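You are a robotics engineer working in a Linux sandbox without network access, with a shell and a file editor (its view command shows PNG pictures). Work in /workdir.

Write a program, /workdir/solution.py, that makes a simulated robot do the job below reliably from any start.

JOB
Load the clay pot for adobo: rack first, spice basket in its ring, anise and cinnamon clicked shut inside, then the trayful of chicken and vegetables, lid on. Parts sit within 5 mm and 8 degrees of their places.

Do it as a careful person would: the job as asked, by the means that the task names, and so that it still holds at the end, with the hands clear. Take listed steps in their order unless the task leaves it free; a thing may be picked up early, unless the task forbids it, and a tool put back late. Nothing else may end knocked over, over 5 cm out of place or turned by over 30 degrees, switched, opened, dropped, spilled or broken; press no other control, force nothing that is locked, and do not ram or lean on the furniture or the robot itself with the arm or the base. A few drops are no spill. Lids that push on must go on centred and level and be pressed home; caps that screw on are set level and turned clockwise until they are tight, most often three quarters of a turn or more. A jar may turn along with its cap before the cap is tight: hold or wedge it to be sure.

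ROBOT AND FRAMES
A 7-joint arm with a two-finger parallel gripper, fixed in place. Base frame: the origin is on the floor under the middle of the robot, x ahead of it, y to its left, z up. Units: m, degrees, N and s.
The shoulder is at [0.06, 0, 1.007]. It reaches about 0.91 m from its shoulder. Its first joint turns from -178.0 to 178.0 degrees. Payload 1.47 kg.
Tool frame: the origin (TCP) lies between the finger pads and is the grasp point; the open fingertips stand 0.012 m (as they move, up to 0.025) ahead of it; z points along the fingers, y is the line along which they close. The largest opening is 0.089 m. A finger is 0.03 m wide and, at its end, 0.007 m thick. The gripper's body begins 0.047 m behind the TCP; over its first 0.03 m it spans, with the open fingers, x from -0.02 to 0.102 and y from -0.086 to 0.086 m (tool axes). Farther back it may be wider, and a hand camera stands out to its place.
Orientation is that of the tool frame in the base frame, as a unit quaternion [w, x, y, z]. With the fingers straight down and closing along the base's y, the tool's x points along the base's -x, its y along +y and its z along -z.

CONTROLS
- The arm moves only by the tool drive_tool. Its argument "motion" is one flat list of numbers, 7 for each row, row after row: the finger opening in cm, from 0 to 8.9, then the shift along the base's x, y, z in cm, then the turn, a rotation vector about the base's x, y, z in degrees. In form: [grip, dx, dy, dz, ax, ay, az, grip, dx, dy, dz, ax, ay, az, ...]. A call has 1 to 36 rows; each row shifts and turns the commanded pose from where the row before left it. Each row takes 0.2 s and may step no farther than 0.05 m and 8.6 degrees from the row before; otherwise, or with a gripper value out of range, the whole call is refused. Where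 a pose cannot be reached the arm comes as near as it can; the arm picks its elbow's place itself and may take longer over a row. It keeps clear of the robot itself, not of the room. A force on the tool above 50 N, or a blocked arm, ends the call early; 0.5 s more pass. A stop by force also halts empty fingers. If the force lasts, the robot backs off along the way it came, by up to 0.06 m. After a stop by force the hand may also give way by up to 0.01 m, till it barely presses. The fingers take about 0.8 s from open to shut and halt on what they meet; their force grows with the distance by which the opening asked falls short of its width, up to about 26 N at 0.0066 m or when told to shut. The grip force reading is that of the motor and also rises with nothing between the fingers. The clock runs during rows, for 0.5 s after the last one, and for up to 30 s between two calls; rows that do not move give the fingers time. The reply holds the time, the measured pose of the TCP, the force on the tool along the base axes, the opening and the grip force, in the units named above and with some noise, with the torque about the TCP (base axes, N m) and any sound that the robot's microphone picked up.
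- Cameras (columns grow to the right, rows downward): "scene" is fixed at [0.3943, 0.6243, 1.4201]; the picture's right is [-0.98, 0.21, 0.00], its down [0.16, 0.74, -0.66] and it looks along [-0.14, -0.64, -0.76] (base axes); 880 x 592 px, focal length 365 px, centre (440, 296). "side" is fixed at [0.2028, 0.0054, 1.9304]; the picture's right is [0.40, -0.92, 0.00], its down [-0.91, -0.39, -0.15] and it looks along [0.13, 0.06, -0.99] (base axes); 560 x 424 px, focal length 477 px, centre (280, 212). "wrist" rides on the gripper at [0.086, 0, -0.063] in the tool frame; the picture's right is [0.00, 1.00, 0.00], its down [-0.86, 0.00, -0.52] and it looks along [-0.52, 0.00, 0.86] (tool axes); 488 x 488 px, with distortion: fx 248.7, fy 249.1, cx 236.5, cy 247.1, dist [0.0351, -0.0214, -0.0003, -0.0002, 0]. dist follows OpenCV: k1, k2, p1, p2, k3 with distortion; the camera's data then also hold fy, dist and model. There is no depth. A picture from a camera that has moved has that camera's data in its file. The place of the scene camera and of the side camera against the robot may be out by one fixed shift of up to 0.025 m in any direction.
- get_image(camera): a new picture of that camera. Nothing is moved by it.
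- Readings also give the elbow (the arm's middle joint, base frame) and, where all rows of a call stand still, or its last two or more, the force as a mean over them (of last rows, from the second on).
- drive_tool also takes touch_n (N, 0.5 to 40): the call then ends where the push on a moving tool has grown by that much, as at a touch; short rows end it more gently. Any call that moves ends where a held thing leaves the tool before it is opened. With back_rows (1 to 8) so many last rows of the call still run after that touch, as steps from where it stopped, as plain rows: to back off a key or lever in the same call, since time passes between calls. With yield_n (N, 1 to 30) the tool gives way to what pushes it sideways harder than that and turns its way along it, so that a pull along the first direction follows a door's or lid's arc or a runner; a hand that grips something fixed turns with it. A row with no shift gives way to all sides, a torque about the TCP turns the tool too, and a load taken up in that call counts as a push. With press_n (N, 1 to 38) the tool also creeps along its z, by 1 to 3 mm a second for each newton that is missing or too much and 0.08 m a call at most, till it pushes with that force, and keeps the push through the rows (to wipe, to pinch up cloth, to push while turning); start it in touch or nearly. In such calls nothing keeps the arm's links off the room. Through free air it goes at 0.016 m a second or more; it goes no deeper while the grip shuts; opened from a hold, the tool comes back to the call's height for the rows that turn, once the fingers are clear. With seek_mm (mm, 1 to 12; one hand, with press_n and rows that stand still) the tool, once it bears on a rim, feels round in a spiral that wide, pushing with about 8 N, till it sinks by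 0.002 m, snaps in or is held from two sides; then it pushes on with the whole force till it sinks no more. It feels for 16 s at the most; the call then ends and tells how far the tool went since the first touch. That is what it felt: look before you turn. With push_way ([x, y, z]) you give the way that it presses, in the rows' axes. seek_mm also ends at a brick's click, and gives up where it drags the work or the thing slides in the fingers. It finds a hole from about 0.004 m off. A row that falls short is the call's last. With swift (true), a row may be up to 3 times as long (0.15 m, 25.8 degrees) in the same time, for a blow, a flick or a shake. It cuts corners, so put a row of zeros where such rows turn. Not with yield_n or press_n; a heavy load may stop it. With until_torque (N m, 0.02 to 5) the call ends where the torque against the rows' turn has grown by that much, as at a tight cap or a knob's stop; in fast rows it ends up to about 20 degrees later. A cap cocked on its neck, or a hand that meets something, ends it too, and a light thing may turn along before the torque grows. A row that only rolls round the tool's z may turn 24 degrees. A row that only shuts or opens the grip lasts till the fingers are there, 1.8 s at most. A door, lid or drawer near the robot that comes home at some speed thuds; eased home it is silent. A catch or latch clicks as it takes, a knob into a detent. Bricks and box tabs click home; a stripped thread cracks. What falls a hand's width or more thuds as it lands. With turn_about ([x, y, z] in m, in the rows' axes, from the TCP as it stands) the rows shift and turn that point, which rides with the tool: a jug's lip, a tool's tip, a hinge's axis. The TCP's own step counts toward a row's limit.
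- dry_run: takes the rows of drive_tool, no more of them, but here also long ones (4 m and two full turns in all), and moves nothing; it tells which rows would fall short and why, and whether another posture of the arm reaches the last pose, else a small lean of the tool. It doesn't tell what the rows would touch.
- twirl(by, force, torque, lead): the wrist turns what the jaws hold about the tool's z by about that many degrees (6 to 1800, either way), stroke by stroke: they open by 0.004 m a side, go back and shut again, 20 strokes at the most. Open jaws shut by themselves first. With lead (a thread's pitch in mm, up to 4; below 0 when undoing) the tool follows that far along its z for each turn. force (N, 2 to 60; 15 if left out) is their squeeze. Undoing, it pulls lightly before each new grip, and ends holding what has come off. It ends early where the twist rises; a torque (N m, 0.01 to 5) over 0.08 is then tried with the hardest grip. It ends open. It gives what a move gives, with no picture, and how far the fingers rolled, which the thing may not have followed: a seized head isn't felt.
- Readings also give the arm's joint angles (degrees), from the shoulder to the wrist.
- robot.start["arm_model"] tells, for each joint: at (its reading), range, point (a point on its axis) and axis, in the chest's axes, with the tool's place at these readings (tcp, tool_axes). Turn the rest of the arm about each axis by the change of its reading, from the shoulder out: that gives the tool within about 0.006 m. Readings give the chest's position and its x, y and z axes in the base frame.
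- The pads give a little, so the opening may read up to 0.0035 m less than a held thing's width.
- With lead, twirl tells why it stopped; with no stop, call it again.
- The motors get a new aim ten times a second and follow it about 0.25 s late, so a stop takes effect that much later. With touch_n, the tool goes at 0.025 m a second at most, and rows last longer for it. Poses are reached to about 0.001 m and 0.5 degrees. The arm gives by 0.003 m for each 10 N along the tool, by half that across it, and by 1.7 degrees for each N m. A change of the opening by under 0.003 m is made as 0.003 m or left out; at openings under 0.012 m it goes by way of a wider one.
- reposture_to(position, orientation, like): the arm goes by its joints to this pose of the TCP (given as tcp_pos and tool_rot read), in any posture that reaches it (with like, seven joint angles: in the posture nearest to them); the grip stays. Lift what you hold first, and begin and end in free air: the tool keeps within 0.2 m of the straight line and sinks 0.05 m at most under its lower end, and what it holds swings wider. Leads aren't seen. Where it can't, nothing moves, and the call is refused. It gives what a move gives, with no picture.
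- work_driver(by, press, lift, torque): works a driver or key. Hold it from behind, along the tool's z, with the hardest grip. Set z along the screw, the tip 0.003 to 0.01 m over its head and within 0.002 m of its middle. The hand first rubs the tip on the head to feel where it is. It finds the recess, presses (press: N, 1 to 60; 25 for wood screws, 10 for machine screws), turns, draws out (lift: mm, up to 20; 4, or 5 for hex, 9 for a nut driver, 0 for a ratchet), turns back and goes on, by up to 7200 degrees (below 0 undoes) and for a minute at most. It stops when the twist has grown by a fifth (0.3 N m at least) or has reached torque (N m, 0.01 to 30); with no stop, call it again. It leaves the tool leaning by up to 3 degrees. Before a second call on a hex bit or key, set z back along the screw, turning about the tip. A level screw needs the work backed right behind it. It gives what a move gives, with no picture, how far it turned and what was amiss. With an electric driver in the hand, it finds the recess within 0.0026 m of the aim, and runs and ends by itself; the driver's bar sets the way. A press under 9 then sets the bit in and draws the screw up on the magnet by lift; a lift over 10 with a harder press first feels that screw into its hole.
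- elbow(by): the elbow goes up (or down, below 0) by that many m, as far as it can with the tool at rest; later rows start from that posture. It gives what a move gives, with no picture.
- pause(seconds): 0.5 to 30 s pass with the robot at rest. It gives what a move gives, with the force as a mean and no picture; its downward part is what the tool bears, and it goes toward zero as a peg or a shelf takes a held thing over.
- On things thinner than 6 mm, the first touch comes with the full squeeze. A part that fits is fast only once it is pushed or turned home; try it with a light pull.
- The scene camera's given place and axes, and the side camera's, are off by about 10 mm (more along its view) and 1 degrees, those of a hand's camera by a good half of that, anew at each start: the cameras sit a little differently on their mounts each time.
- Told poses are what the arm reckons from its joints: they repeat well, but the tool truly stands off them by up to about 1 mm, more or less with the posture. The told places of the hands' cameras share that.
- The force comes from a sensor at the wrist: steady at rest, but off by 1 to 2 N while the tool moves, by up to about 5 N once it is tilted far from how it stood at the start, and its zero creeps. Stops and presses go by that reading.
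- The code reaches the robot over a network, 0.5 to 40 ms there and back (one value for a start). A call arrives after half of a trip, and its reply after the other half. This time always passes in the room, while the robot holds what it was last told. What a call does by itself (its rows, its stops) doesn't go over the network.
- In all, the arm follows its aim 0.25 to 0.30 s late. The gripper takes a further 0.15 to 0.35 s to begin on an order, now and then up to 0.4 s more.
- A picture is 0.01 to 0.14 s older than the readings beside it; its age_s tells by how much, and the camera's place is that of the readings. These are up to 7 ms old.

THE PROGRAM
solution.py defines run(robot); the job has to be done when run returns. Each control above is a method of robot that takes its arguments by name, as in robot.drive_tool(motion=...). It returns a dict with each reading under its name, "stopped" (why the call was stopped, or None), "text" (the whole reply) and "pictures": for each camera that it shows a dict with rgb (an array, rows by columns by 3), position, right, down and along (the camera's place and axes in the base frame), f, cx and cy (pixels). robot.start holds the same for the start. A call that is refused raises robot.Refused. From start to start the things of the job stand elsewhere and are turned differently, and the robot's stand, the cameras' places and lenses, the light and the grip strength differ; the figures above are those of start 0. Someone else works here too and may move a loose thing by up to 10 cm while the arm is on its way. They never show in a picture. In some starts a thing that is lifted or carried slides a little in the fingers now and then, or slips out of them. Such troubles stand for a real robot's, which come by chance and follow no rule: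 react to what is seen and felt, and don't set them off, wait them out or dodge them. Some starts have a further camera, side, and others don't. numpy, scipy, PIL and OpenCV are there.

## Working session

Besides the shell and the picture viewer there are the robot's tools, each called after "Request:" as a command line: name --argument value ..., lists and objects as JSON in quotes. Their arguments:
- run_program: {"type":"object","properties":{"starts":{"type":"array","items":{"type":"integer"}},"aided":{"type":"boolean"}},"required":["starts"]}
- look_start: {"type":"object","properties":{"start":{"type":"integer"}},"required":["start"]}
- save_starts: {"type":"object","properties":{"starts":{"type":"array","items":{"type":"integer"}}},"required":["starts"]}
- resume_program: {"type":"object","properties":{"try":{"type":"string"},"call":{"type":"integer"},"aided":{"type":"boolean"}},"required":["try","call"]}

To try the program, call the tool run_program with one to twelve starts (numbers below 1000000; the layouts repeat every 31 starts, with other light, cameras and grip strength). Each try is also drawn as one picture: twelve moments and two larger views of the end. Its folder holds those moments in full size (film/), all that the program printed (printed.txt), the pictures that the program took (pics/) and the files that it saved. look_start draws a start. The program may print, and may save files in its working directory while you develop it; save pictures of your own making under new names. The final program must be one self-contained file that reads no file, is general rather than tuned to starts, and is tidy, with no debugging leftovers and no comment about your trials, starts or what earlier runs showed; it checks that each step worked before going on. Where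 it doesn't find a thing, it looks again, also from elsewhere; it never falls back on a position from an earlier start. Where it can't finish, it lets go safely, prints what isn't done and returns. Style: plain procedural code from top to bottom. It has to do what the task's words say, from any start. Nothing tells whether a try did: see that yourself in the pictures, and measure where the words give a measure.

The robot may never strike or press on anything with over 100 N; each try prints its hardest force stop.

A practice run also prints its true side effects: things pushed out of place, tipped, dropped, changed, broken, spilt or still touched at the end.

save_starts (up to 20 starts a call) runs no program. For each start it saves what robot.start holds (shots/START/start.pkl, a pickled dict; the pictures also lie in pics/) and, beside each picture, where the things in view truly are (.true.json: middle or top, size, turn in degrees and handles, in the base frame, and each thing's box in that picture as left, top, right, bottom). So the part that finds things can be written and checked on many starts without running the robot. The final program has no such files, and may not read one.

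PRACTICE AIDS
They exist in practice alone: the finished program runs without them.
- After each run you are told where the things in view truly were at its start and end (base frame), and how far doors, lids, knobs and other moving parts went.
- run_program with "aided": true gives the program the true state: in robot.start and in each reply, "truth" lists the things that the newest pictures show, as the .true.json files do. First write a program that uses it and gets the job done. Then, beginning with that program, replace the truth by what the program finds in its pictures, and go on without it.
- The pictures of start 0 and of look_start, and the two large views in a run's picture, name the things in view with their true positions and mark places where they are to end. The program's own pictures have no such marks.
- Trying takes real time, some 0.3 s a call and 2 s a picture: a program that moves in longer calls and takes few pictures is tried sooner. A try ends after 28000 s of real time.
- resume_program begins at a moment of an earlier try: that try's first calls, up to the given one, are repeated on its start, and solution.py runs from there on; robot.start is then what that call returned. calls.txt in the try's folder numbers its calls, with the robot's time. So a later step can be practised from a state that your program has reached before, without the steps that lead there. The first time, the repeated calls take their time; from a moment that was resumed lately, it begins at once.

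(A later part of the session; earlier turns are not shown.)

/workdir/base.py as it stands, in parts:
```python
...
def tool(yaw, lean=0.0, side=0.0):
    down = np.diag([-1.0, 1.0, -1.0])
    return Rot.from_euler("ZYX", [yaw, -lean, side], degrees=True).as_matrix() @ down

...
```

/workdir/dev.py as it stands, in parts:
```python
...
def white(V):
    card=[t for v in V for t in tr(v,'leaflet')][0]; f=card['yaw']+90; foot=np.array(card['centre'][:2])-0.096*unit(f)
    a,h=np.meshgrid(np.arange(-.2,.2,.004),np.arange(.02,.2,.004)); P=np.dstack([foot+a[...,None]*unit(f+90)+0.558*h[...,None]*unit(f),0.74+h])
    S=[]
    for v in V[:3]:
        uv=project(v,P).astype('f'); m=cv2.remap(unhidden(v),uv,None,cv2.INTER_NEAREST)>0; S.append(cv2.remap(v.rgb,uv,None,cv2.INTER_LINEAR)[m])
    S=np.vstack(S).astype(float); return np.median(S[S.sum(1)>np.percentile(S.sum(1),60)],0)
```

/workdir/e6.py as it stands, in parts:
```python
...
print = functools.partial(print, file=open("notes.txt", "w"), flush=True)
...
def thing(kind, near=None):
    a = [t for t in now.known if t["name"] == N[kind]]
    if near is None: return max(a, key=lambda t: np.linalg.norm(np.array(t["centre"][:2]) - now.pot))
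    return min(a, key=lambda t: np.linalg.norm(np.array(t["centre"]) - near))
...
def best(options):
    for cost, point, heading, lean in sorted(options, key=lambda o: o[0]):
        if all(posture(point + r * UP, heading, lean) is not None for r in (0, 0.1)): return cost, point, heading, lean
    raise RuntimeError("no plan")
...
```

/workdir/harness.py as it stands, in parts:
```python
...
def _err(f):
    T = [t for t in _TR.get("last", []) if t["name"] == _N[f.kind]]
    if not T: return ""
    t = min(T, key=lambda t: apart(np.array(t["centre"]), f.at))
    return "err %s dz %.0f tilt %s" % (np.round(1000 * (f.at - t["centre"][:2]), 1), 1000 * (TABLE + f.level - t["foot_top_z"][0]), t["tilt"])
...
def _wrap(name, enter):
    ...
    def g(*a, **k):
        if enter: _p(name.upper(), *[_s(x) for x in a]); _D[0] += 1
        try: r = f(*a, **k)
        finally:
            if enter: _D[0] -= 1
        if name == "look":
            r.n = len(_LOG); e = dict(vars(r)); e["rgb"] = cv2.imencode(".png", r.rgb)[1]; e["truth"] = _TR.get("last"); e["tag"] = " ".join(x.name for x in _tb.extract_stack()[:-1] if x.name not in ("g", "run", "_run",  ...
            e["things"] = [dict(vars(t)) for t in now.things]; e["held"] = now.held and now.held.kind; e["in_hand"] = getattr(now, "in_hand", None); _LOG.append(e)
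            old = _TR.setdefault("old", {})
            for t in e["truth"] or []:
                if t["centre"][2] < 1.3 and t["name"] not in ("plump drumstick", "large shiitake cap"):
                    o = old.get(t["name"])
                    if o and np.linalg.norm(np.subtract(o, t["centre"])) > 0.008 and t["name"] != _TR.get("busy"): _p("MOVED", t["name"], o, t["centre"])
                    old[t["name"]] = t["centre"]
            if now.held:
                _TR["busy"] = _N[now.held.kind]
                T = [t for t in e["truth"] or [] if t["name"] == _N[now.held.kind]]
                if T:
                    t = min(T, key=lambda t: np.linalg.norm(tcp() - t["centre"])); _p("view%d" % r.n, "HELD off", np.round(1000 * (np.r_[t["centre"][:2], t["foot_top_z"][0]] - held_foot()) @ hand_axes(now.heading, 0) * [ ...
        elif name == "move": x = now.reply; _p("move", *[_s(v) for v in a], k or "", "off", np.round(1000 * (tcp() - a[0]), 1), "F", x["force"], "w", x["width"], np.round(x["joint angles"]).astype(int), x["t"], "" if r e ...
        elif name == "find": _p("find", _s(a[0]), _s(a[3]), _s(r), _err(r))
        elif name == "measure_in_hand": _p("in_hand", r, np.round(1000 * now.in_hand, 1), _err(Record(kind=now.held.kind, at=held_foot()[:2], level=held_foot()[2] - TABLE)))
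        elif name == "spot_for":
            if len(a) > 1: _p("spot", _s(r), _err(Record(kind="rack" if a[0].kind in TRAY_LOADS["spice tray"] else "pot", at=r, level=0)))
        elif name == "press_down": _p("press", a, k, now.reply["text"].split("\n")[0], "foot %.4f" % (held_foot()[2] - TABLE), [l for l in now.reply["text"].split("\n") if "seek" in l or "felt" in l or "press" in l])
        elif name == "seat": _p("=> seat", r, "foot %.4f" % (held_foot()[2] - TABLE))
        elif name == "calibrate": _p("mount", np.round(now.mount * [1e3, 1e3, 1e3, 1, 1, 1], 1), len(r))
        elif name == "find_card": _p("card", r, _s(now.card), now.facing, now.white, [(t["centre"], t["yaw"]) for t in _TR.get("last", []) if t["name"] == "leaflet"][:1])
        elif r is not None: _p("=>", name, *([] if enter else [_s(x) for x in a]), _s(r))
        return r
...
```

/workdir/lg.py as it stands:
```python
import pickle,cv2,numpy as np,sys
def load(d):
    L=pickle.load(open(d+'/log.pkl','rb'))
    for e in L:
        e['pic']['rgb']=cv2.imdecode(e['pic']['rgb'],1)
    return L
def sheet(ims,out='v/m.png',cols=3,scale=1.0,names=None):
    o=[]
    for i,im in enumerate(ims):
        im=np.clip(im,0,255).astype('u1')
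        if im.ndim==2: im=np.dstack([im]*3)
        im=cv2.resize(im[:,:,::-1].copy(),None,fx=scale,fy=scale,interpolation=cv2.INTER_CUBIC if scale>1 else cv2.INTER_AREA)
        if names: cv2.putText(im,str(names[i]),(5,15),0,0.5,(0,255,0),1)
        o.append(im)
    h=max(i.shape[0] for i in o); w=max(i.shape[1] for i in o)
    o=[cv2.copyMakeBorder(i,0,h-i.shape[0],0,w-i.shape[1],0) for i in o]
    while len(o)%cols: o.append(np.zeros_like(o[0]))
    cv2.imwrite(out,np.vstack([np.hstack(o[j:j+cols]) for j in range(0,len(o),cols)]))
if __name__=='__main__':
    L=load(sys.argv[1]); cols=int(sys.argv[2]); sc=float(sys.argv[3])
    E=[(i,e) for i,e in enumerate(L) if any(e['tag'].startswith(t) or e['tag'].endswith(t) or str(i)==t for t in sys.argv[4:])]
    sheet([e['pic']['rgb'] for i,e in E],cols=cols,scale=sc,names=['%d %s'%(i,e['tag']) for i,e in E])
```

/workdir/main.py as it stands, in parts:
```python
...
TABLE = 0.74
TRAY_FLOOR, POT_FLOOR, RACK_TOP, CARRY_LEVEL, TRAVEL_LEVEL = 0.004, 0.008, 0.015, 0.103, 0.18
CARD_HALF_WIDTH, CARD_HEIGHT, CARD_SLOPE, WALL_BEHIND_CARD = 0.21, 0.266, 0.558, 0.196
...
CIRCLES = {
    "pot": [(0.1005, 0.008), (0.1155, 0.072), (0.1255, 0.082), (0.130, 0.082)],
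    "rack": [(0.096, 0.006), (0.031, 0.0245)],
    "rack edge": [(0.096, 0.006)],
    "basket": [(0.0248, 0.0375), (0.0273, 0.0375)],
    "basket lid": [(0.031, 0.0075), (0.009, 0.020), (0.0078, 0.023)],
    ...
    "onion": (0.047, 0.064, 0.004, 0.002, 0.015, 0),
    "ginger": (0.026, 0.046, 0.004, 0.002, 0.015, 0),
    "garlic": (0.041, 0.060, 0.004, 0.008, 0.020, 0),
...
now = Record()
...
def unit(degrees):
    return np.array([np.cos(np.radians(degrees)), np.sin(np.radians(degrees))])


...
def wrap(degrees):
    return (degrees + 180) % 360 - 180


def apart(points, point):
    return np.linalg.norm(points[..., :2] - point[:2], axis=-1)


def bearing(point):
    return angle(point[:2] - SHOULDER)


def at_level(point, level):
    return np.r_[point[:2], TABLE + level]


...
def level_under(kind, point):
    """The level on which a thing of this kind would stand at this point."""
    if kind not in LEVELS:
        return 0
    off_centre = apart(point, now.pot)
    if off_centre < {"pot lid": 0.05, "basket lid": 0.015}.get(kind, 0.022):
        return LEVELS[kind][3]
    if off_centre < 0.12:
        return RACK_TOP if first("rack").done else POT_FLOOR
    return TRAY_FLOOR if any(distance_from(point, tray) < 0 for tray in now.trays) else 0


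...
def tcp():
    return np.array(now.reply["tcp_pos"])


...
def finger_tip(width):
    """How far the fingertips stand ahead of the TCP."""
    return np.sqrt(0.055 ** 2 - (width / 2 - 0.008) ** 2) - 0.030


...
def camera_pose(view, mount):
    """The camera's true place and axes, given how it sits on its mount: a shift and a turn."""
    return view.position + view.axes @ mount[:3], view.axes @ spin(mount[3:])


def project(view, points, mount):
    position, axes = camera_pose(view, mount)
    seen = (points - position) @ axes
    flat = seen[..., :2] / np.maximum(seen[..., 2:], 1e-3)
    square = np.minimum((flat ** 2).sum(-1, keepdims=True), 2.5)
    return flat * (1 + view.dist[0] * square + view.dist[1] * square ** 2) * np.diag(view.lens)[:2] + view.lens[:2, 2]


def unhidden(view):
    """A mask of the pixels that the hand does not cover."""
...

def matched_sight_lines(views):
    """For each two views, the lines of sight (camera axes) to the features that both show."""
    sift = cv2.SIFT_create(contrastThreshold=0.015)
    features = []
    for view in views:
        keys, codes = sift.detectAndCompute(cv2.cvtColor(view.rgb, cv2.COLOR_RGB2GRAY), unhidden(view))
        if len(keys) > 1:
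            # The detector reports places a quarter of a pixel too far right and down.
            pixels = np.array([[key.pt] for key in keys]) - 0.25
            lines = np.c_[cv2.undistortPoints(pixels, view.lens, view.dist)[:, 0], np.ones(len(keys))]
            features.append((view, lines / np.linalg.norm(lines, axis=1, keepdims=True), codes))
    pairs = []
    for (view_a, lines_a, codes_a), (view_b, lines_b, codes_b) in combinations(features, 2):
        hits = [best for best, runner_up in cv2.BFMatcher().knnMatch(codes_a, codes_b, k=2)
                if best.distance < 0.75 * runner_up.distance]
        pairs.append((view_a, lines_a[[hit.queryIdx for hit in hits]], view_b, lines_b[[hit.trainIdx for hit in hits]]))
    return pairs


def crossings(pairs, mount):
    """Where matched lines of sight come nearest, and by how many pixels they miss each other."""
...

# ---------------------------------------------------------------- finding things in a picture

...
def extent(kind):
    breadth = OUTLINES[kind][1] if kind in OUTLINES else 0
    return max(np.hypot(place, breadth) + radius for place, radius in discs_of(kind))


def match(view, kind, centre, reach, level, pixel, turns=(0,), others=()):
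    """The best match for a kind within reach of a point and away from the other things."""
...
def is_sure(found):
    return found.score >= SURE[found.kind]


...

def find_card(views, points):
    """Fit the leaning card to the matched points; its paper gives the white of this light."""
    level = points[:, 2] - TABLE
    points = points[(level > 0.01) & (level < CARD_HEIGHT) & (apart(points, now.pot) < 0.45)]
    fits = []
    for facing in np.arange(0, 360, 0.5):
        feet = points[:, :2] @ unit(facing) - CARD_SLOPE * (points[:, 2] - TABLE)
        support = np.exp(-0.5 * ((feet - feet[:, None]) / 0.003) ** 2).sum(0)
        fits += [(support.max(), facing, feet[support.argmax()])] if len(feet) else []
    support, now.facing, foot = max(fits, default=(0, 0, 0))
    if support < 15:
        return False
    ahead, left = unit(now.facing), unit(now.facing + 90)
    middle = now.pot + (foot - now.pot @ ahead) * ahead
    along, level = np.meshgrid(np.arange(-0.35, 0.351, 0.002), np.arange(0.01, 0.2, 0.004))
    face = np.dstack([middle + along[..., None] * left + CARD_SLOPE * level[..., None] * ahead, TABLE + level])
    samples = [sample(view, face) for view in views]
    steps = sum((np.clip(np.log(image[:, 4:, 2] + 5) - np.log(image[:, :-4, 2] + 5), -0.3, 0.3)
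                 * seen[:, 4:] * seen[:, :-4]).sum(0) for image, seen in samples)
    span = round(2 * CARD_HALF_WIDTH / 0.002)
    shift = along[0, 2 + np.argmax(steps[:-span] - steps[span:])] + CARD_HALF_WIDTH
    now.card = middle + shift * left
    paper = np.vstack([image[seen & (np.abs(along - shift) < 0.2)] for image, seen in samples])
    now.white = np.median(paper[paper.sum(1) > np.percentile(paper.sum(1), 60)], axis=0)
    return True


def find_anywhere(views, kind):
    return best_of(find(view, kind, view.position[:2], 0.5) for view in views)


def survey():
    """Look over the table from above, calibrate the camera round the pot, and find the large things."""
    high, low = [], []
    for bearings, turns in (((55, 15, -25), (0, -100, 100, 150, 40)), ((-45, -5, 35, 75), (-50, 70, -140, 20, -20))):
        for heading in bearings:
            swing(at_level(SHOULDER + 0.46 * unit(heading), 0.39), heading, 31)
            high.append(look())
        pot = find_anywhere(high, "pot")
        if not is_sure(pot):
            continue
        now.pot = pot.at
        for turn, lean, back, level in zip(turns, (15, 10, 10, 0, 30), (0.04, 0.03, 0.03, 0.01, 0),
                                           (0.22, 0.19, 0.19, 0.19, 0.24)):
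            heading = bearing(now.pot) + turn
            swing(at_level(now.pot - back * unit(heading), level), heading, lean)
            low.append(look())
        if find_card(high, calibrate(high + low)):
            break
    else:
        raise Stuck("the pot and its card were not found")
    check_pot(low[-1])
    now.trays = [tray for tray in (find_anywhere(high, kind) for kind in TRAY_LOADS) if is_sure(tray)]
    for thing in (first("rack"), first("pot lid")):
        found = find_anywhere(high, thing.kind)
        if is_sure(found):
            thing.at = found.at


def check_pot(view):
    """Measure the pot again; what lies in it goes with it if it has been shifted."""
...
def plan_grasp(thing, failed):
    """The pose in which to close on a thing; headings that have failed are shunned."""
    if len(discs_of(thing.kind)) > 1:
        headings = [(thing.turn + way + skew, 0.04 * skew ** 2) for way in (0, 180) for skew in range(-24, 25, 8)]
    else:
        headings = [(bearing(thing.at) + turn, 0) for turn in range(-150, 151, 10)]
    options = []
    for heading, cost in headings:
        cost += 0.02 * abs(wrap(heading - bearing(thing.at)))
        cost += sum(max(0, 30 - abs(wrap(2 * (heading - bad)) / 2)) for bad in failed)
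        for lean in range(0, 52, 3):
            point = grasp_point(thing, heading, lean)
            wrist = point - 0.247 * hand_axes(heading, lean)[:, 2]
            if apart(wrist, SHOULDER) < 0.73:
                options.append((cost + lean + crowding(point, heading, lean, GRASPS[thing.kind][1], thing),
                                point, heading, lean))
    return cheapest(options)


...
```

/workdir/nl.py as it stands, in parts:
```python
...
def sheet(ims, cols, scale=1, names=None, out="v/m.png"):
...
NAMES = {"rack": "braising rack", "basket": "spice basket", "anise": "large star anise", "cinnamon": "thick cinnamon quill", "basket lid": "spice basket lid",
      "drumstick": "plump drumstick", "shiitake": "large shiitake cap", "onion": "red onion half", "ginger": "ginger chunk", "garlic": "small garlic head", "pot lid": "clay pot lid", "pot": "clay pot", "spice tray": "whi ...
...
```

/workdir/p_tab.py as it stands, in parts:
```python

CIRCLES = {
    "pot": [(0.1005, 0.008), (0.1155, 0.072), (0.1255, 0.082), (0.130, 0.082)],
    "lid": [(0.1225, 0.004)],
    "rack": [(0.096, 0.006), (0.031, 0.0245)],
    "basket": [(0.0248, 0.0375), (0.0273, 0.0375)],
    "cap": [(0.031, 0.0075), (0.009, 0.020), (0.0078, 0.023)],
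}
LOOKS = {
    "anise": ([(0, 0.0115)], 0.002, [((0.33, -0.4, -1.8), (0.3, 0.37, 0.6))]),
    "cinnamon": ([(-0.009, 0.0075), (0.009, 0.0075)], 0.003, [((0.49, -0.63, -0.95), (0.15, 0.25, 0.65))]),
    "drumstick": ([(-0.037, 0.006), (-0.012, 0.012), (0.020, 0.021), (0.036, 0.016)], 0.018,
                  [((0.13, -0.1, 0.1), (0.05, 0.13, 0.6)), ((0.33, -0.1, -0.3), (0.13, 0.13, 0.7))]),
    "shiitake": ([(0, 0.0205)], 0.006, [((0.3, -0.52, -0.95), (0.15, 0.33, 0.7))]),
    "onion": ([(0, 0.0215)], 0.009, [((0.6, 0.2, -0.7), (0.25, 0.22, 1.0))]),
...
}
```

```bash
cd /workdir && cat dev.py | head -50; python3 -c "
import lg
L=lg.load('runs/011_start1'); print([e['tag'] for e in L]); print(L[0].keys(), L[0]['pic'].keys())"
```

```text
import lg,pickle,time,sys
exec(open('p_head.py').read()); exec(open('p_tab.py').read()); exec(open('p_see.py').read())
R=['runs/009_start%d'%s for s in (5,20)]+['runs/011_start%d'%s for s in (1,2,3,4,6,7,8,16)]
FX=pickle.load(open('fx.pkl','rb'))
EDGE=0.08
N = dict(rack="braising rack", basket="spice basket", anise="large star anise", cinnamon="thick cinnamon quill", cap="spice basket lid",
         drumstick="plump drumstick", shiitake="large shiitake cap", onion="red onion half", ginger="ginger chunk", garlic="small garlic head", lid="clay pot lid", pot="clay pot")
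def mk(e):
    c=e['pic']
    return SimpleNamespace(rgb=c['rgb'],position=np.array(c['position']),axes=np.array([c['right'],c['down'],c['along']]).T,
      lens=np.array([[c['f'],0,c['cx']],[0,c['fy'],c['cy']],[0,0,1.]]),dist=np.array(c['dist'],float),tcp=e['tcp'],tool=e['axes'],width=e['width'],tag=e['tag'],truth=e['truth'])
_C={}
def views(r):
    if r not in _C: _C[r]=[mk(e) for e in lg.load(r)]
    now.mount=FX[r]; now.table=0.74; now.white=white(_C[r])
    return _C[r]
def tr(v,kind): return [t for t in v.truth if t['name']==N.get(kind,kind) and t['centre'][2]<1.3]

def white(V):
    card=[t for v in V for t in tr(v,'leaflet')][0]; f=card['yaw']+90; foot=np.array(card['centre'][:2])-0.096*unit(f)
    a,h=np.meshgrid(np.arange(-.2,.2,.004),np.arange(.02,.2,.004)); P=np.dstack([foot+a[...,None]*unit(f+90)+0.558*h[...,None]*unit(f),0.74+h])
    S=[]
    for v in V[:3]:
        uv=project(v,P).astype('f'); m=cv2.remap(unhidden(v),uv,None,cv2.INTER_NEAREST)>0; S.append(cv2.remap(v.rgb,uv,None,cv2.INTER_LINEAR)[m])
    S=np.vstack(S).astype(float); return np.median(S[S.sum(1)>np.percentile(S.sum(1),60)],0)
['survey', 'survey', 'survey', 'calib', 'calib', 'calib', 'calib', 'calib', 'lane rack', 'over rack', 'near rack', 'at rack', 'shut rack', 'lift rack', 'high rack', 'carry rack', 'above rack', 'close rack', 'set rack', 'done rack', 'lane basket', 'over basket', 'near basket', 'at basket', 'shut basket', 'lift basket', 'high basket', 'carry basket', 'above basket', 'close basket', 'set basket', 'done basket', 'lane anise', 'over anise', 'near anise', 'at anise', 'shut anise', 'lift anise', 'high anise', 'carry anise', 'above anise', 'close anise', 'set anise', 'done anise', 'lane cinnamon', 'over cinnamon', 'near cinnamon', 'at cinnamon', 'shut cinnamon', 'lift cinnamon',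 'high cinnamon', 'carry cinnamon', 'above cinnamon', 'close cinnamon', 'set cinnamon', 'done cinnamon', 'lane cap', 'over cap', 'near cap', 'at cap', 'shut cap', 'lift cap', 'high cap', 'carry cap', 'above cap', 'close cap', 'set cap', 'done cap', 'lane drumstick', 'over drumstick', 'near drumstick', 'at drumstick', 'shut drumstick', 'lift drumstick', 'high drumstick', 'carry drumstick', 'above drumstick', 'close drumstick', 'set drumstick', 'done drumstick', 'lane drumstick', 'over drumstick', 'near drumstick', 'at drumstick', 'shut drumstick', 'lift drumstick', 'high drumstick', 'carry drumstick', 'above drumstick', 'close drumstick', 'set drumstick', 'done drumstick', 'lane shiitake', 'over shiitake', 'near shiitake', 'at shiitake', 'shut shiitake', 'lift shiitake', 'high shiitake', 'carry shiitake', 'above shiitake', 'close shiitake', 'set shiitake', 'done shiitake', 'lane shiitake', 'over shiitake', 'near shiitake', 'at shiitake', 'shut shiitake', 'lift shiitake', 'high shiitake', 'carry shiitake', 'above shiitake', 'close shiitake', 'set shiitake', 'done shiitake', 'lane onion', 'over onion', 'near onion', 'at onion', 'shut onion', 'lift onion', 'high onion', 'carry onion', 'above onion', 'close onion', 'set onion', 'done onion', 'lane ginger', 'over ginger', 'near ginger', 'at ginger', 'shut ginger', 'lift ginger', 'high ginger', 'carry ginger', 'above ginger', 'close ginger', 'set ginger', 'done ginger', 'lane garlic', 'over garlic', 'near garlic', 'at garlic', 'shut garlic', 'lift garlic', 'high garlic', 'carry garlic', 'above garlic', 'close garlic', 'set garlic', 'done garlic', 'lane lid', 'over lid', 'near lid', 'at lid', 'shut lid', 'lift lid', 'high lid', 'carry lid', 'above lid', 'close lid', 'set lid', 'done lid']
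dict_keys(['tag', 'pic', 'truth', 'tcp', 'axes', 'width']) dict_keys(['position', 'right', 'down', 'along', 'f', 'cx', 'cy', 'fy', 'dist', 'model', 'age_s', 'rgb'])
```

```bash
cd /workdir && cat > mkcal.py <<'EOF'
from nl import *
import lg, os
def mk(e,n):
    c=e['pic']
    return Record(rgb=c['rgb'],position=np.array(c['position']),axes=np.array([c['right'],c['down'],c['along']]).T,n=n,held=None,
      lens=np.array([[c['f'],0,c['cx']],[0,c['fy'],c['cy']],[0,0,1.]]),dist=np.array(c['dist'],float),tcp=e['tcp'],tool=e['axes'],width=e['width'],tag=e['tag'],truth=e['truth'])
FX=pickle.load(open('fx.pkl','rb'))
def observe(W):
    obs=[]
    for v in W:
        for kind in ("rack","basket","basket lid"):
            for t in v.truth or []:
                if t["name"]!=NAMES[kind] or t["tilt"]: continue
                c=np.array(t["centre"]); lev=t["foot_top_z"][0]-M.TABLE
                if np.linalg.norm(c[:2]-v.tcp[:2])>0.06 or v.tcp[2]>0.93: continue
                f=M.match(v,kind,c,0.015,lev,0.0005 if M.extent(kind)<.06 else 0.001)
                if f.score<0.7: continue
                h=np.mean([x[1] for x in M.CIRCLES[kind]])+lev
                w=Record(**vars(v)); w.rgb=None
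                obs.append((w,kind,M.at_level(c,h),M.project(v,M.at_level(f.at,h),M.now.mount)))
    return obs
D=pickle.load(open('calset.pkl','rb')) if os.path.exists('calset.pkl') else {}
if not D:
  for r in FX:
    V=[mk(e,i) for i,e in enumerate(lg.load(r))]; M.now.mount=FX[r]
    D[r]=([v for v in V if v.tag in('survey','calib')],observe([v for v in V if v.tag.split()[0] in('over','near','done') and v.tag.split()[1] in ('rack','basket','cap')]))
for r in sys.argv[1:]:
    V=load(r); n=sum(v.tag.startswith('survey') for v in V)
    D[r]=(V[:n],observe([v for v in V[n:] if not v.held]))
for r in D: print(r,len(D[r][0]),len(D[r][1]),end='; ')
pickle.dump(D,open('calset.pkl','wb'))
EOF
python3 mkcal.py 012_start9
cat > c2.py <<'EOF'
from nl import *
from scipy.optimize import least_squares
from main import now, project, finger_tip, at_level
D=pickle.load(open('calset.pkl','rb'))
play=np.array([0.006] * 3 + [0.8] * 3)
def err(obs,m):
    e=np.array([(project(v,p,m)-uv)*((p-v.position)@v.axes[:,2])/250*1000 for v,k,p,uv in obs])
    return '%5.1f %5.1f (%.1f)'%(*e.mean(0),np.sqrt((e**2).sum(1).mean()))
def fingertip_pixels(views, guesses):
    brightest = np.max([cv2.GaussianBlur(view.rgb.mean(2), (0, 0), 0.6) for view in views], axis=0)
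    pixels = []
    for u, v in guesses.round().astype(int):
        patch = brightest[v - 28:v + 32, u - 32:u + 32]
        low, high = np.percentile(patch, 3), np.median(patch[:8])
        dark = np.clip((high - patch) / (high - low), 0, 1)
        _, labels, stats, _ = cv2.connectedComponentsWithStats(np.uint8(dark > 0.7))
        finger = labels == 1 + stats[1:, cv2.CC_STAT_AREA].argmax()
        row = np.argmax(finger.sum(1) >= 7)
        columns = np.flatnonzero(finger[row + 1])
        local = np.median(patch[row-4:row-2, columns])
        dark = np.clip((local - patch) / (local - low), 0, 1)
        pixels.append((u - 32 + columns.mean(), v - 26.5 + row - dark[row - 2:row + 2, columns].mean(1).sum()))
    return np.array(pixels)
if __name__=='__main__':
  for r,(views,obs) in D.items():
    now.mount=np.zeros(6); view=views[0]
    tips = np.array([(0.015, side * (view.width / 2 + 0.004), finger_tip(view.width)) for side in (-1, 1)])
    tips = view.tcp + tips @ view.tool.T
    px=fingertip_pixels(views,project(view,tips,now.mount))
    ft=lambda m:(project(view,tips,m)-px).ravel()
    m1=least_squares(lambda m:np.r_[ft(m),0.5*m/play],np.zeros(6),x_scale=play).x
    now.mount=m1
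    c=[np.array(t['centre']) for v in views for t in v.truth if t['name']=='clay pot'][0]
    h=0.06; out=[]
    P=[]
    for v in views[3:]:
        f=M.match(v,'pot',c,0.02,0,0.001)
        if f.score>0.5: P.append((v,project(v,at_level(f.at,h),m1)))
    fp=lambda m,c:np.concatenate([project(v,at_level(c,h),m)-uv for v,uv in P])
    x2=least_squares(lambda x:np.r_[2*ft(x[:6]),fp(x[:6],x[6:]),x[:6]/play],np.r_[m1,c[:2]],x_scale=np.r_[play,.005,.005]).x; m2=x2[:6]
    now.mount=m2
    pairs=M.matched_sight_lines(views)
    x=x2
    for gate in (3,1.5):
        good=abs(M.crossings(pairs,x[:6])[1])<gate
        x=least_squares(lambda x:np.r_[2*ft(x[:6]),fp(x[:6],x[6:]),x[:6]/play,0.5*M.crossings(pairs,x[:6])[1][good]],x,x_scale=np.r_[play,.005,.005],loss='soft_l1').x
    m3=x[:6]
    m4=m1
    for gate in (5,3,1.5):
        good=abs(M.crossings(pairs,m4)[1])<gate
        m4=least_squares(lambda x:np.r_[3*ft(x),0.5*x/play,M.crossings(pairs,x)[1][good]],m4,x_scale=play,loss='soft_l1').x
    print(r[-8:],len(P),good.sum(),'tip',err(obs,m1),'|+pot',err(obs,m2),'|+sift',err(obs,m3),'|tip+sift',err(obs,m4),'pot',(1e3*(x2[6:]-c[:2])).round(1),(1e3*(x[6:]-c[:2])).round(1),(m2*K).round(1),(m3*K).round(1))
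EOF
python3 c2.py
```

```text
runs/009_start5 8 10; runs/009_start20 8 10; runs/011_start1 8 11; runs/011_start2 8 10; runs/011_start3 8 10; runs/011_start4 8 7; runs/011_start6 8 6; runs/011_start7 8 11; runs/011_start8 8 11; runs/011_start16 8 10; 012_start9 8 16; 9_start5 5 324 tip   0.6   0.0 (0.9) |+pot  -0.0  -0.5 (0.9) |+sift   0.2  -0.3 (0.8) |tip+sift   0.1  -0.3 (0.7) pot [-0.3 -0.8] [-0.4 -0.7] [ 0.3 -2.   2.5 -0.3  0.6 -0.6] [ 1.  -1.8  2.4 -0.2  0.3 -0.4]
_start20 5 327 tip   2.3  -0.4 (2.7) |+pot   1.4  -0.2 (2.0) |+sift   1.5  -0.3 (2.1) |tip+sift   1.3  -0.5 (1.9) pot [-1.8  1.1] [-1.9  1.1] [ 3.5  3.6 -2.2  0.   1.1 -0.4] [ 4.   3.6 -2.1 -0.   0.9 -0.3]
1_start1 5 220 tip  -0.4  -0.4 (1.8) |+pot  -0.0  -0.3 (1.8) |+sift  -0.1  -0.4 (1.8) |tip+sift  -0.1  -0.4 (1.8) pot [-0.2 -0. ] [-0.2 -0. ] [-3.5 -1.6  0.7  0.1 -0.4  0.6] [-3.6 -1.7  0.7  0.1 -0.4  0.6]
1_start2 5 338 tip  -0.1   0.9 (1.1) |+pot   0.2   0.1 (0.7) |+sift   0.2   0.2 (0.7) |tip+sift   0.2   0.3 (0.8) pot [0.3 0.1] [0.3 0.2] [ 1.4  2.7 -0.8 -0.6 -0.2  0.3] [ 1.2  2.9 -0.8 -0.5 -0.2  0.3]
1_start3 5 335 tip  -0.6   0.4 (1.0) |+pot  -0.3   0.1 (0.8) |+sift  -0.4   0.1 (0.8) |tip+sift  -0.4   0.2 (0.9) pot [-0.1  0.9] [0.  0.8] [ 0.  -2.5 -5.5 -0.2 -0.4  0.3] [-0.6 -2.3 -5.5 -0.1 -0.2  0.1]
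1_start4 5 204 tip   0.6   1.9 (2.5) |+pot  -0.1   0.4 (1.5) |+sift   0.2   0.8 (1.7) |tip+sift   0.2   1.3 (2.0) pot [-0.2 -0.6] [-0.2 -0.4] [-7.3  2.6  5.6 -1.   0.2 -0.5] [-6.8  3.1  5.5 -0.7  0.  -0.5]
1_start6 5 357 tip  -0.9  -0.5 (1.5) |+pot  -1.5   0.3 (1.8) |+sift  -1.4   0.2 (1.7) |tip+sift  -1.4   0.1 (1.7) pot [-0.1  0.2] [-0.1  0.2] [ 0.3  1.5  0.3  0.6  0.7 -0.4] [ 0.7  1.3  0.2  0.5  0.5 -0.4]
1_start7 5 330 tip  -0.4   1.0 (2.0) |+pot  -0.5  -0.7 (1.8) |+sift  -0.5  -0.4 (1.7) |tip+sift  -0.7  -0.2 (1.8) pot [-0.6 -0.6] [-0.4 -0.4] [-3.  -5.7 -5.3 -1.1  0.1  0.1] [-2.6 -4.9 -5.2 -0.8 -0.   0.1]
1_start8 5 154 tip  -0.4   1.0 (1.4) |+pot  -0.5   0.8 (1.2) |+sift  -0.4   0.8 (1.2) |tip+sift  -0.4   1.2 (1.5) pot [ 0.9 -1.1] [ 0.9 -1.1] [ 4.  -0.2  2.8 -0.1  0.2 -0.2] [ 4.2 -0.1  2.8 -0.1  0.2 -0.2]
_start16 5 550 tip   0.3   0.7 (1.3) |+pot   0.3   0.6 (1.2) |+sift   0.4   0.6 (1.2) |tip+sift   0.4   0.6 (1.3) pot [-0.3  0.3] [-0.3  0.3] [-4.5 -0.3 -5.5 -0.2 -0.2  0.1] [-4.3 -0.3 -5.6 -0.1 -0.2  0.2]
2_start9 5 224 tip   0.9   0.3 (1.3) |+pot   0.3   0.1 (1.0) |+sift   0.4   0.1 (1.0) |tip+sift   0.4  -0.1 (1.1) pot [-0.5  0.7] [-0.6  0.7] [-5.2  3.9  1.8 -0.2  0.5  0.4] [-4.7  3.8  1.8 -0.3  0.3  0.5]
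```

```bash
cd /workdir && cat > a6.py <<'EOF'
from nl import *
V=load("012_start9")
for t in V[62].truth:
    if t['name'] in('ginger chunk','yellow tray'): print(t)
sheet([V[i].rgb for i in (61,62,64)],3,1.1,(61,62,64))
EOF
python3 a6.py; grep -n "ginger" e6.py | head
```

```text
{'name': 'ginger chunk', 'centre': [0.463, 0.116, 0.753], 'size': [0.019, 0.026, 0.042], 'yaw': -64.0, 'tilt': 90, 'foot_top_z': [0.744, 0.763]}
{'name': 'yellow tray', 'centre': [0.388, 0.18, 0.747], 'size': [0.29, 0.22, 0.014], 'yaw': -93.0, 'tilt': 0, 'foot_top_z': [0.74, 0.754]}
4:         drumstick="plump drumstick", shiitake="large shiitake cap", onion="red onion half", ginger="ginger chunk", garlic="small garlic head", lid="clay pot lid", pot="clay pot")
8:         shiitake=(0.042, 0.06, 0.002, 0.015, 0.022, 0.021), onion=(0.047, 0.064, 0.002, 0.015, 0.024, 0.025), ginger=(0.026, 0.046, 0.002, 0.015, 0.02, 0.019),
10:AXIS = dict(drumstick=35, ginger=150, cinnamon=-90)
133:                ("onion", (-0.066, -0.018), 0.756, None), ("ginger", (-0.068, 0.021), 0.756, None), ("garlic", (0.07, 0), 0.756, None), ("lid", (0, 0), 0.813, None)]
```

View /workdir/v/m.png

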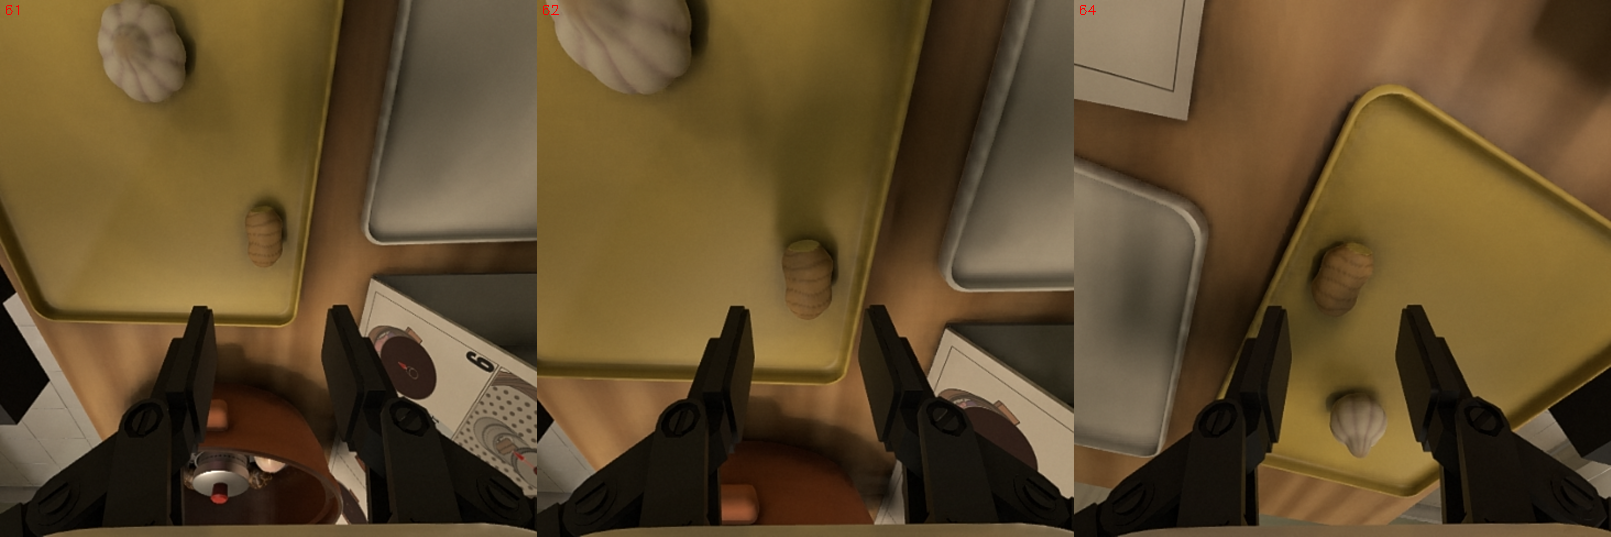

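```bash
cd /workdir && cp main.py main_v1.py && python3 - <<'EOF'
s=open('main.py').read()
a=s.index("def matched_sight_lines(views):"); b=s.index("# ---------------------------------------------------------------- finding things in a picture")
new='''def fingertip_pixels(views, guesses):
    """Where the fingertips' front edges show: the fingers alone stay dark through all the views."""
    brightest = np.max([cv2.GaussianBlur(view.rgb.mean(2), (0, 0), 0.6) for view in views], axis=0)
    pixels = []
    for u, v in guesses.round().astype(int):
        patch = brightest[v - 32:v + 32, u - 32:u + 32]
        low, high = np.percentile(patch, 3), np.median(patch[:8])
        _, labels, stats, _ = cv2.connectedComponentsWithStats(np.uint8(patch <= low + 0.3 * (high - low)))
        finger = labels == 1 + stats[1:, cv2.CC_STAT_AREA].argmax()
        row = np.argmax(finger.sum(1) >= 7)
        if not 4 <= row < len(patch) - 2:
            return None
        columns = np.flatnonzero(finger[row + 1])
        beyond = np.median(patch[row - 4:row - 2, columns])
        dark = np.clip((beyond - patch[row - 2:row + 2, columns]) / max(beyond - low, 1), 0, 1)
        pixels.append((u - 32 + columns.mean(), v - 30.5 + row - dark.mean(1).sum()))
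    return np.array(pixels)


def calibrate(views):
    """Find how the camera sits on its mount from the fingertips and from the pot, seen from all sides."""
    play, sights = np.array([0.006] * 3 + [0.8] * 3 + [0.02] * 2), []
    tips = np.array([(0.015, side * (views[0].width / 2 + 0.004), finger_tip(views[0].width)) for side in (-1, 1)])
    tips = views[0].tcp + tips @ views[0].tool.T
    tip_pixels = fingertip_pixels(views, project(views[0], tips, np.zeros(6)))
    if tip_pixels is None:
        return False

    def misses(guess):
        mount, pot = guess[:6], at_level(now.pot + guess[6:], POT_MIDDLE)
        return np.concatenate([guess / play, 2 * (project(views[0], tips, mount) - tip_pixels).ravel(),
                               *(project(view, pot, mount) - pixel for view, pixel in sights)])

    now.mount = least_squares(misses, np.zeros(8), x_scale=play).x[:6]
    for view in views:
        pot = match(view, "pot", now.pot, 0.03, 0, 0.001)
        if is_sure(pot) and apart(view.tcp, now.pot) < 0.1:
            sights.append((view, project(view, at_level(pot.at, POT_MIDDLE), now.mount)))
    fit = least_squares(misses, np.zeros(8), x_scale=play, loss="soft_l1", f_scale=2).x
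    now.mount, now.pot = fit[:6], now.pot + fit[6:]
    return len(sights) >= 4


def textured_points(views):
    """Points in the room at which the lines of sight to a feature in two views meet."""
    sift, features, points = cv2.SIFT_create(contrastThreshold=0.015), [], [np.zeros((0, 3))]
    for view in views:
        keys, codes = sift.detectAndCompute(cv2.cvtColor(view.rgb, cv2.COLOR_RGB2GRAY), unhidden(view))
        if len(keys) > 1:
            flat = cv2.undistortPoints(np.array([[key.pt] for key in keys]), view.lens, view.dist)[:, 0]
            place, axes = camera_pose(view, now.mount)
            features.append((place, np.c_[flat, np.ones(len(keys))] @ axes.T, codes))
    for (place_a, lines_a, codes_a), (place_b, lines_b, codes_b) in combinations(features, 2):
        hits = [best for best, runner_up in cv2.BFMatcher().knnMatch(codes_a, codes_b, k=2)
                if best.distance < 0.8 * runner_up.distance]
        a, b = lines_a[[hit.queryIdx for hit in hits]], lines_b[[hit.trainIdx for hit in hits]]
        normal = np.cross(a, b)
        size = np.linalg.norm(normal, axis=1) + 1e-9
        depth = (np.cross(place_b - place_a, b) * normal).sum(1) / size ** 2
        points.append((place_a + depth[:, None] * a)[np.abs(normal @ (place_b - place_a)) < 0.002 * size])
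    return np.vstack(points)


'''
s=s[:a]+new+s[b:]
s=s.replace("TRAY_FLOOR, POT_FLOOR, RACK_TOP, CARRY_LEVEL, TRAVEL_LEVEL = 0.004, 0.008, 0.015, 0.103, 0.18","TRAY_FLOOR, POT_FLOOR, RACK_TOP, POT_MIDDLE, CARRY_LEVEL, TRAVEL_LEVEL = 0.004, 0.008, 0.015, 0.06, 0.103, 0.18")
s=s.replace('''def find_card(views, points):
    """Fit the leaning card to the matched points; its paper gives the white of this light."""
''','''def find_card(views):
    """Fit the leaning card to the textured points; its paper gives the white of this light."""
    points = textured_points(views)
''')
s=s.replace("if find_card(high, calibrate(high + low)):","if calibrate(high + low) and find_card(high + low):")
s=s.replace('''    check_pot(low[-1])
    now.trays''','''    now.trays''')
s=s.replace('"ginger": (0.026, 0.046,','"ginger": (0.026, 0.037,')
open('main.py','w').write(s)
EOF
cat > c3.py <<'EOF'
from c2 import *
import time
for r,(views,obs) in D.items():
    t=time.time(); now.mount=np.zeros(6); now.trays=[]
    now.pot=M.find_anywhere(views[:3],'pot').at
    ok=M.calibrate(views); t1=time.time()
    T={t['name']:t for v in views for t in v.truth}
    ok2=M.find_card(views); card=T['leaflet']; f=card['yaw']+90; foot=np.array(card['centre'][:2])-0.096*M.unit(f)
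    d=now.card-foot
    print(r[-8:],ok,ok2,err(obs,now.mount),'pot',(1e3*(now.pot-T['clay pot']['centre'][:2])).round(1),'card',now.facing,f,round(1e3*d@M.unit(f)),round(1e3*d@M.unit(f+90)),now.white.round(),'%.1f %.1f'%(t1-t,time.time()-t1))
EOF
python3 c3.py
```

```text
9_start5 True True  -0.0  -0.5 (0.9) pot [-0.3 -0.8] card 46.0 45.0 -4 -4 [179. 158. 135.] 2.0 0.7
_start20 True True   1.5  -0.2 (2.0) pot [-1.9  1.1] card 1.0 0.0 -5 -2 [188. 165. 141.] 2.0 0.9
1_start1 True True  -0.0  -0.3 (1.8) pot [-0.2  0. ] card 0.0 0.0 -3 -1 [194. 171. 146.] 2.0 0.6
1_start2 True True   0.2   0.1 (0.7) pot [0.3 0.1] card 45.5 45.0 -4 -1 [178. 154. 133.] 2.0 0.9
1_start3 True True  -0.2   0.1 (0.8) pot [-0.1  0.9] card 359.5 0.0 -5 2 [185. 167. 146.] 2.0 1.0
1_start4 True True  -0.0   0.5 (1.6) pot [-0.3 -0.5] card 1.0 0.0 -8 -2 [167. 144. 118.] 2.0 0.5
1_start6 True True  -1.6   0.3 (1.8) pot [-0.   0.2] card 0.5 0.0 0 -3 [194. 176. 152.] 1.9 1.0
1_start7 True True  -0.6  -0.7 (1.8) pot [-0.6 -0.6] card 0.5 0.0 -9 -2 [145. 130. 112.] 2.0 0.8
1_start8 True True  -0.5   0.7 (1.2) pot [ 0.9 -1.1] card 0.5 0.0 -4 0 [139. 123. 109.] 2.0 0.5
_start16 True True   0.3   0.6 (1.2) pot [-0.3  0.3] card 45.5 45.0 -3 -1 [198. 189. 177.] 2.0 1.4
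2_start9 True True   0.3   0.1 (1.0) pot [-0.6  0.6] card 1.0 0.0 -6 -3 [176. 156. 129.] 2.0 0.6
```

```bash
cd /workdir && python3 - <<'EOF'
s=open('main.py').read()
s=s.replace('''        cost += 0.02 * abs(wrap(heading - bearing(thing.at)))
''','''        cost += 0.02 * abs(wrap(heading - (now.heading if apart(tcp(), thing.at) < 0.1 else bearing(thing.at))))
''')
open('main.py','w').write(s)
h=open('harness.py').read()
h=h.replace('''1), len(r))''','''1), r, _err(Record(kind="pot", at=now.pot, level=0)))''')
open('harness.py','w').write(h)
EOF
cat main.py harness.py > solution.py
cat > sm.sh <<'EOF'
#!/bin/bash
# summary of a run's notes: only the unusual lines
for d in "$@"; do echo "== $d"; grep -E "^mount|^card|^LOAD|False|SEEK|STOP |MOVED|PUT_BACK|HEARD|^cpu|press" runs/$d/notes.txt | python3 -c "
import sys,re
out=[]
for l in sys.stdin:
    l=l.strip()
    if l.startswith('LOAD'): out.append('|'+l.split('<')[1].split(' [')[0].split(' None')[0]); continue
    if l.startswith('MOVED'):
        z=float(l.split(',')[-1].strip(' ]'))
        if z>0.82: continue
    if l.startswith('card'): l=l[:40]
    out.append(l[:130]+';')
print(' '.join(out))"; cat runs/$d/printed.txt | tail -n 3 | cut -c1-300; done
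EOF
chmod +x sm.sh
```

```text
(no output)
```

Request:
run_program --starts '[9,8,10,11]' --aided true

```text
start 9: the program ran to its end; ended at 551 s after 345 calls; force stops 0; side effects: none; picture: runs/013_start9/film.png
truly, at the start (base frame, m): clay pot middle [0.408, -0.159, 0.781], turned -88.0 degrees; braising rack middle [0.642, -0.545, 0.753], turned 90.0 degrees; spice basket middle [0.608, 0.153, 0.763], turned 91.0 degrees; clay pot lid middle [0.398, -0.507, 0.767], turned 94.0 degrees; large star anise middle [0.568, 0.316, 0.748], turned -79.0 degrees; thick cinnamon quill middle [0.642, 0.315, 0.749], turned 89.0 degrees; plump drumstick middle [0.356, 0.083, 0.762], turned -40.0 degrees; plump drumstick middle [0.365, 0.156, 0.762], turned -33.0 degrees; large shiitake cap middle [0.329, 0.224, 0.755], turned -93.0 degrees; large shiitake cap middle [0.354, 0.288, 0.755], turned -23.0 degrees; small garlic head middle [0.403, 0.22, 0.763], turned -93.0 degrees; ginger chunk middle [0.463, 0.116, 0.753], turned -64.0 degrees; red onion half middle [0.454, 0.272, 0.756], turned -63.0 degrees; spice basket lid middle [0.607, 0.243, 0.755], turned 91.0 degrees; leaflet middle [0.647, -0.135, 0.873], turned -90.0 degrees; yellow tray middle [0.388, 0.18, 0.747], turned -93.0 degrees
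truly, at the end (base frame, m): clay pot middle [0.408, -0.159, 0.781], turned -88.0 degrees; braising rack middle [0.407, -0.16, 0.761], turned 69.0 degrees; spice basket middle [0.408, -0.16, 0.774], turned 91.0 degrees; clay pot lid middle [0.398, -0.507, 0.767], turned 94.0 degrees; large star anise middle [0.409, -0.16, 0.763], turned -65.0 degrees; thick cinnamon quill middle [0.407, -0.158, 0.773], turned -53.0 degrees; plump drumstick middle [0.35, -0.146, 0.773], turned -118.0 degrees; plump drumstick middle [0.466, -0.148, 0.773], turned 63.0 degrees; large shiitake cap middle [0.368, -0.219, 0.766], turned -58.0 degrees; large shiitake cap middle [0.451, -0.215, 0.766], turned 17.0 degrees; small garlic head middle [0.403, 0.22, 0.763], turned -93.0 degrees; ginger chunk middle [0.463, 0.116, 0.753], turned -64.0 degrees; red onion half middle [0.392, -0.106, 0.767], turned -161.0 degrees; spice basket lid middle [0.408, -0.16, 0.798], turned 93.0 degrees
Stopped: the onion was not found. Not done: onion, ginger, garlic, pot lid

start 8: the program ran to its end; ended at 275 s after 182 calls; force stops 0; side effects: none; picture: runs/013_start8/film.png
truly, at the start (base frame, m): clay pot middle [0.398, -0.099, 0.781], turned -91.0 degrees; braising rack middle [0.647, -0.524, 0.753], turned 88.0 degrees; spice basket middle [0.606, 0.208, 0.763], turned 81.0 degrees; clay pot lid middle [0.399, -0.403, 0.767], turned 93.0 degrees; large star anise middle [0.594, 0.375, 0.748], turned -89.0 degrees; thick cinnamon quill middle [0.667, 0.362, 0.749], turned 79.0 degrees; plump drumstick middle [0.352, 0.198, 0.762], turned -36.0 degrees; plump drumstick middle [0.357, 0.271, 0.762], turned -29.0 degrees; large shiitake cap middle [0.317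, 0.337, 0.755], turned -90.0 degrees; large shiitake cap middle [0.338, 0.402, 0.755], turned -20.0 degrees; small garlic head middle [0.39, 0.337, 0.763], turned -90.0 degrees; ginger chunk middle [0.457, 0.238, 0.753], turned -61.0 degrees; red onion half middle [0.438, 0.392, 0.756], turned -60.0 degrees; spice basket lid middle [0.62, 0.297, 0.755], turned 81.0 degrees; yellow tray middle [0.379, 0.297, 0.747], turned -90.0 degrees; leaflet middle [0.647, -0.085, 0.873], turned -90.0 degrees
truly, at the end (base frame, m): clay pot middle [0.398, -0.099, 0.781], turned -91.0 degrees; braising rack middle [0.4, -0.098, 0.761], turned 78.0 degrees; spice basket middle [0.4, -0.097, 0.774], turned 84.0 degrees; clay pot lid middle [0.399, -0.403, 0.767], turned 93.0 degrees; large star anise middle [0.4, -0.098, 0.763], turned -83.0 degrees; thick cinnamon quill middle [0.667, 0.362, 0.749], turned -117.0 degrees; plump drumstick middle [0.352, 0.198, 0.762], turned -36.0 degrees; plump drumstick middle [0.357, 0.271, 0.762], turned -29.0 degrees; large shiitake cap middle [0.317, 0.337, 0.755], turned -90.0 degrees; large shiitake cap middle [0.338, 0.402, 0.755], turned -20.0 degrees; small garlic head middle [0.39, 0.337, 0.763], turned -90.0 degrees; ginger chunk middle [0.457, 0.238, 0.753], turned -61.0 degrees; red onion half middle [0.438, 0.392, 0.756], turned -60.0 degrees; spice basket lid middle [0.62, 0.297, 0.755], turned 81.0 degrees; white tray middle [0.618, 0.283, 0.747], turned -99.0 degrees; yellow tray middle [0.379, 0.297, 0.747], turned -90.0 degrees
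Stopped: the anise was not found. Not done: anise, cinnamon, basket lid, drumstick, drumstick, shiitake, shiitake, onion, ginger, garlic, pot lid

start 10: the program ran to its end; ended at 588 s after 366 calls; force stops 0; side effects: none; picture: runs/013_start10/film.png
truly, at the start (base frame, m): clay pot middle [0.412, 0.227, 0.781], turned -44.0 degrees; braising rack middle [0.875, 0.104, 0.753], turned 135.0 degrees; spice basket middle [0.347, 0.604, 0.763], turned 136.0 degrees; clay pot lid middle [0.662, -0.018, 0.767], turned 135.0 degrees; large star anise middle [0.203, 0.69, 0.748], turned -34.0 degrees; thick cinnamon quill middle [0.256, 0.742, 0.749], turned 135.0 degrees; plump drumstick middle [0.201, 0.387, 0.762], turned 4.0 degrees; plump drumstick middle [0.157, 0.445, 0.762], turned 11.0 degrees; large shiitake cap middle [0.084, 0.469, 0.755], turned -49.0 degrees; large shiitake cap middle [0.057, 0.533, 0.755], turned 21.0 degrees; small garlic head middle [0.14, 0.517, 0.763], turned -49.0 degrees; ginger chunk middle [0.255, 0.485, 0.753], turned -20.0 degrees; red onion half middle [0.14, 0.59, 0.756], turned -19.0 degrees; spice basket lid middle [0.282, 0.666, 0.755], turned 136.0 degrees; yellow tray middle [0.157, 0.479, 0.747], turned -49.0 degrees; leaflet middle [0.588, 0.397, 0.873], turned -45.0 degrees
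truly, at the end (base frame, m): clay pot middle [0.412, 0.227, 0.781], turned -44.0 degrees; braising rack middle [0.414, 0.229, 0.761], turned 126.0 degrees; spice basket middle [0.415, 0.23, 0.774], turned 135.0 degrees; clay pot lid middle [0.411, 0.227, 0.839], turned 140.0 degrees; large star anise middle [0.415, 0.23, 0.763], turned -4.0 degrees; thick cinnamon quill middle [0.415, 0.229, 0.773], turned -1.0 degrees; plump drumstick middle [0.449, 0.275, 0.773], turned 113.0 degrees; large shiitake cap middle [0.482, 0.217, 0.766], turned 10.0 degrees; large shiitake cap middle [0.427, 0.159, 0.766], turned 34.0 degrees; small garlic head middle [0.464, 0.179, 0.774], turned -30.0 degrees; red onion half middle [0.35, 0.263, 0.767], turned 60.0 degrees; spice basket lid middle [0.415, 0.23, 0.798], turned 138.0 degrees; leaflet middle [0.588, 0.397, 0.873], turned -45.0 degrees; yellow tray middle [0.156, 0.479, 0.747], turned -49.0 degrees

start 11: the program ran to its end; ended at 601 s after 373 calls; force stops 0; side effects: none; picture: runs/013_start11/film.png
truly, at the start (base frame, m): clay pot middle [0.405, -0.041, 0.781], turned -92.0 degrees; braising rack middle [0.644, -0.423, 0.753], turned 89.0 degrees; spice basket middle [0.619, 0.256, 0.763], turned 83.0 degrees; clay pot lid middle [0.404, -0.347, 0.767], turned 93.0 degrees; large star anise middle [0.602, 0.423, 0.748], turned -87.0 degrees; thick cinnamon quill middle [0.675, 0.411, 0.749], turned 81.0 degrees; plump drumstick middle [0.379, 0.194, 0.762], turned -32.0 degrees; plump drumstick middle [0.378, 0.267, 0.762], turned -25.0 degrees; large shiitake cap middle [0.333, 0.33, 0.755], turned -85.0 degrees; large shiitake cap middle [0.349, 0.397, 0.755], turned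 -15.0 degrees; small garlic head middle [0.407, 0.336, 0.763], turned -85.0 degrees; ginger chunk middle [0.481, 0.242, 0.753], turned -56.0 degrees; red onion half middle [0.45, 0.394, 0.756], turned -55.0 degrees; spice basket lid middle [0.63, 0.345, 0.755], turned 83.0 degrees; leaflet middle [0.65, -0.031, 0.873], turned -90.0 degrees
truly, at the end (base frame, m): clay pot middle [0.405, -0.041, 0.781], turned -92.0 degrees; braising rack middle [0.407, -0.043, 0.761], turned 86.0 degrees; spice basket middle [0.408, -0.043, 0.774], turned 82.0 degrees; clay pot lid middle [0.405, -0.039, 0.839], turned 92.0 degrees; large star anise middle [0.408, -0.043, 0.763], turned -72.0 degrees; thick cinnamon quill middle [0.407, -0.041, 0.773], turned -77.0 degrees; plump drumstick middle [0.466, -0.032, 0.774], turned 153.0 degrees; plump drumstick middle [0.348, -0.031, 0.773], turned -128.0 degrees; large shiitake cap middle [0.367, -0.103, 0.766], turned -34.0 degrees; large shiitake cap middle [0.45, -0.098, 0.766], turned 7.0 degrees; small garlic head middle [0.409, -0.113, 0.774], turned -72.0 degrees; ginger chunk middle [0.427, 0.028, 0.768], turned -146.0 degrees; red onion half middle [0.387, 0.025, 0.767], turned -16.0 degrees; spice basket lid middle [0.408, -0.043, 0.798], turned 85.0 degrees; leaflet middle [0.65, -0.031, 0.873], turned -90.0 degrees; yellow tray middle [0.398, 0.295, 0.747], turned -85.0 degrees
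```

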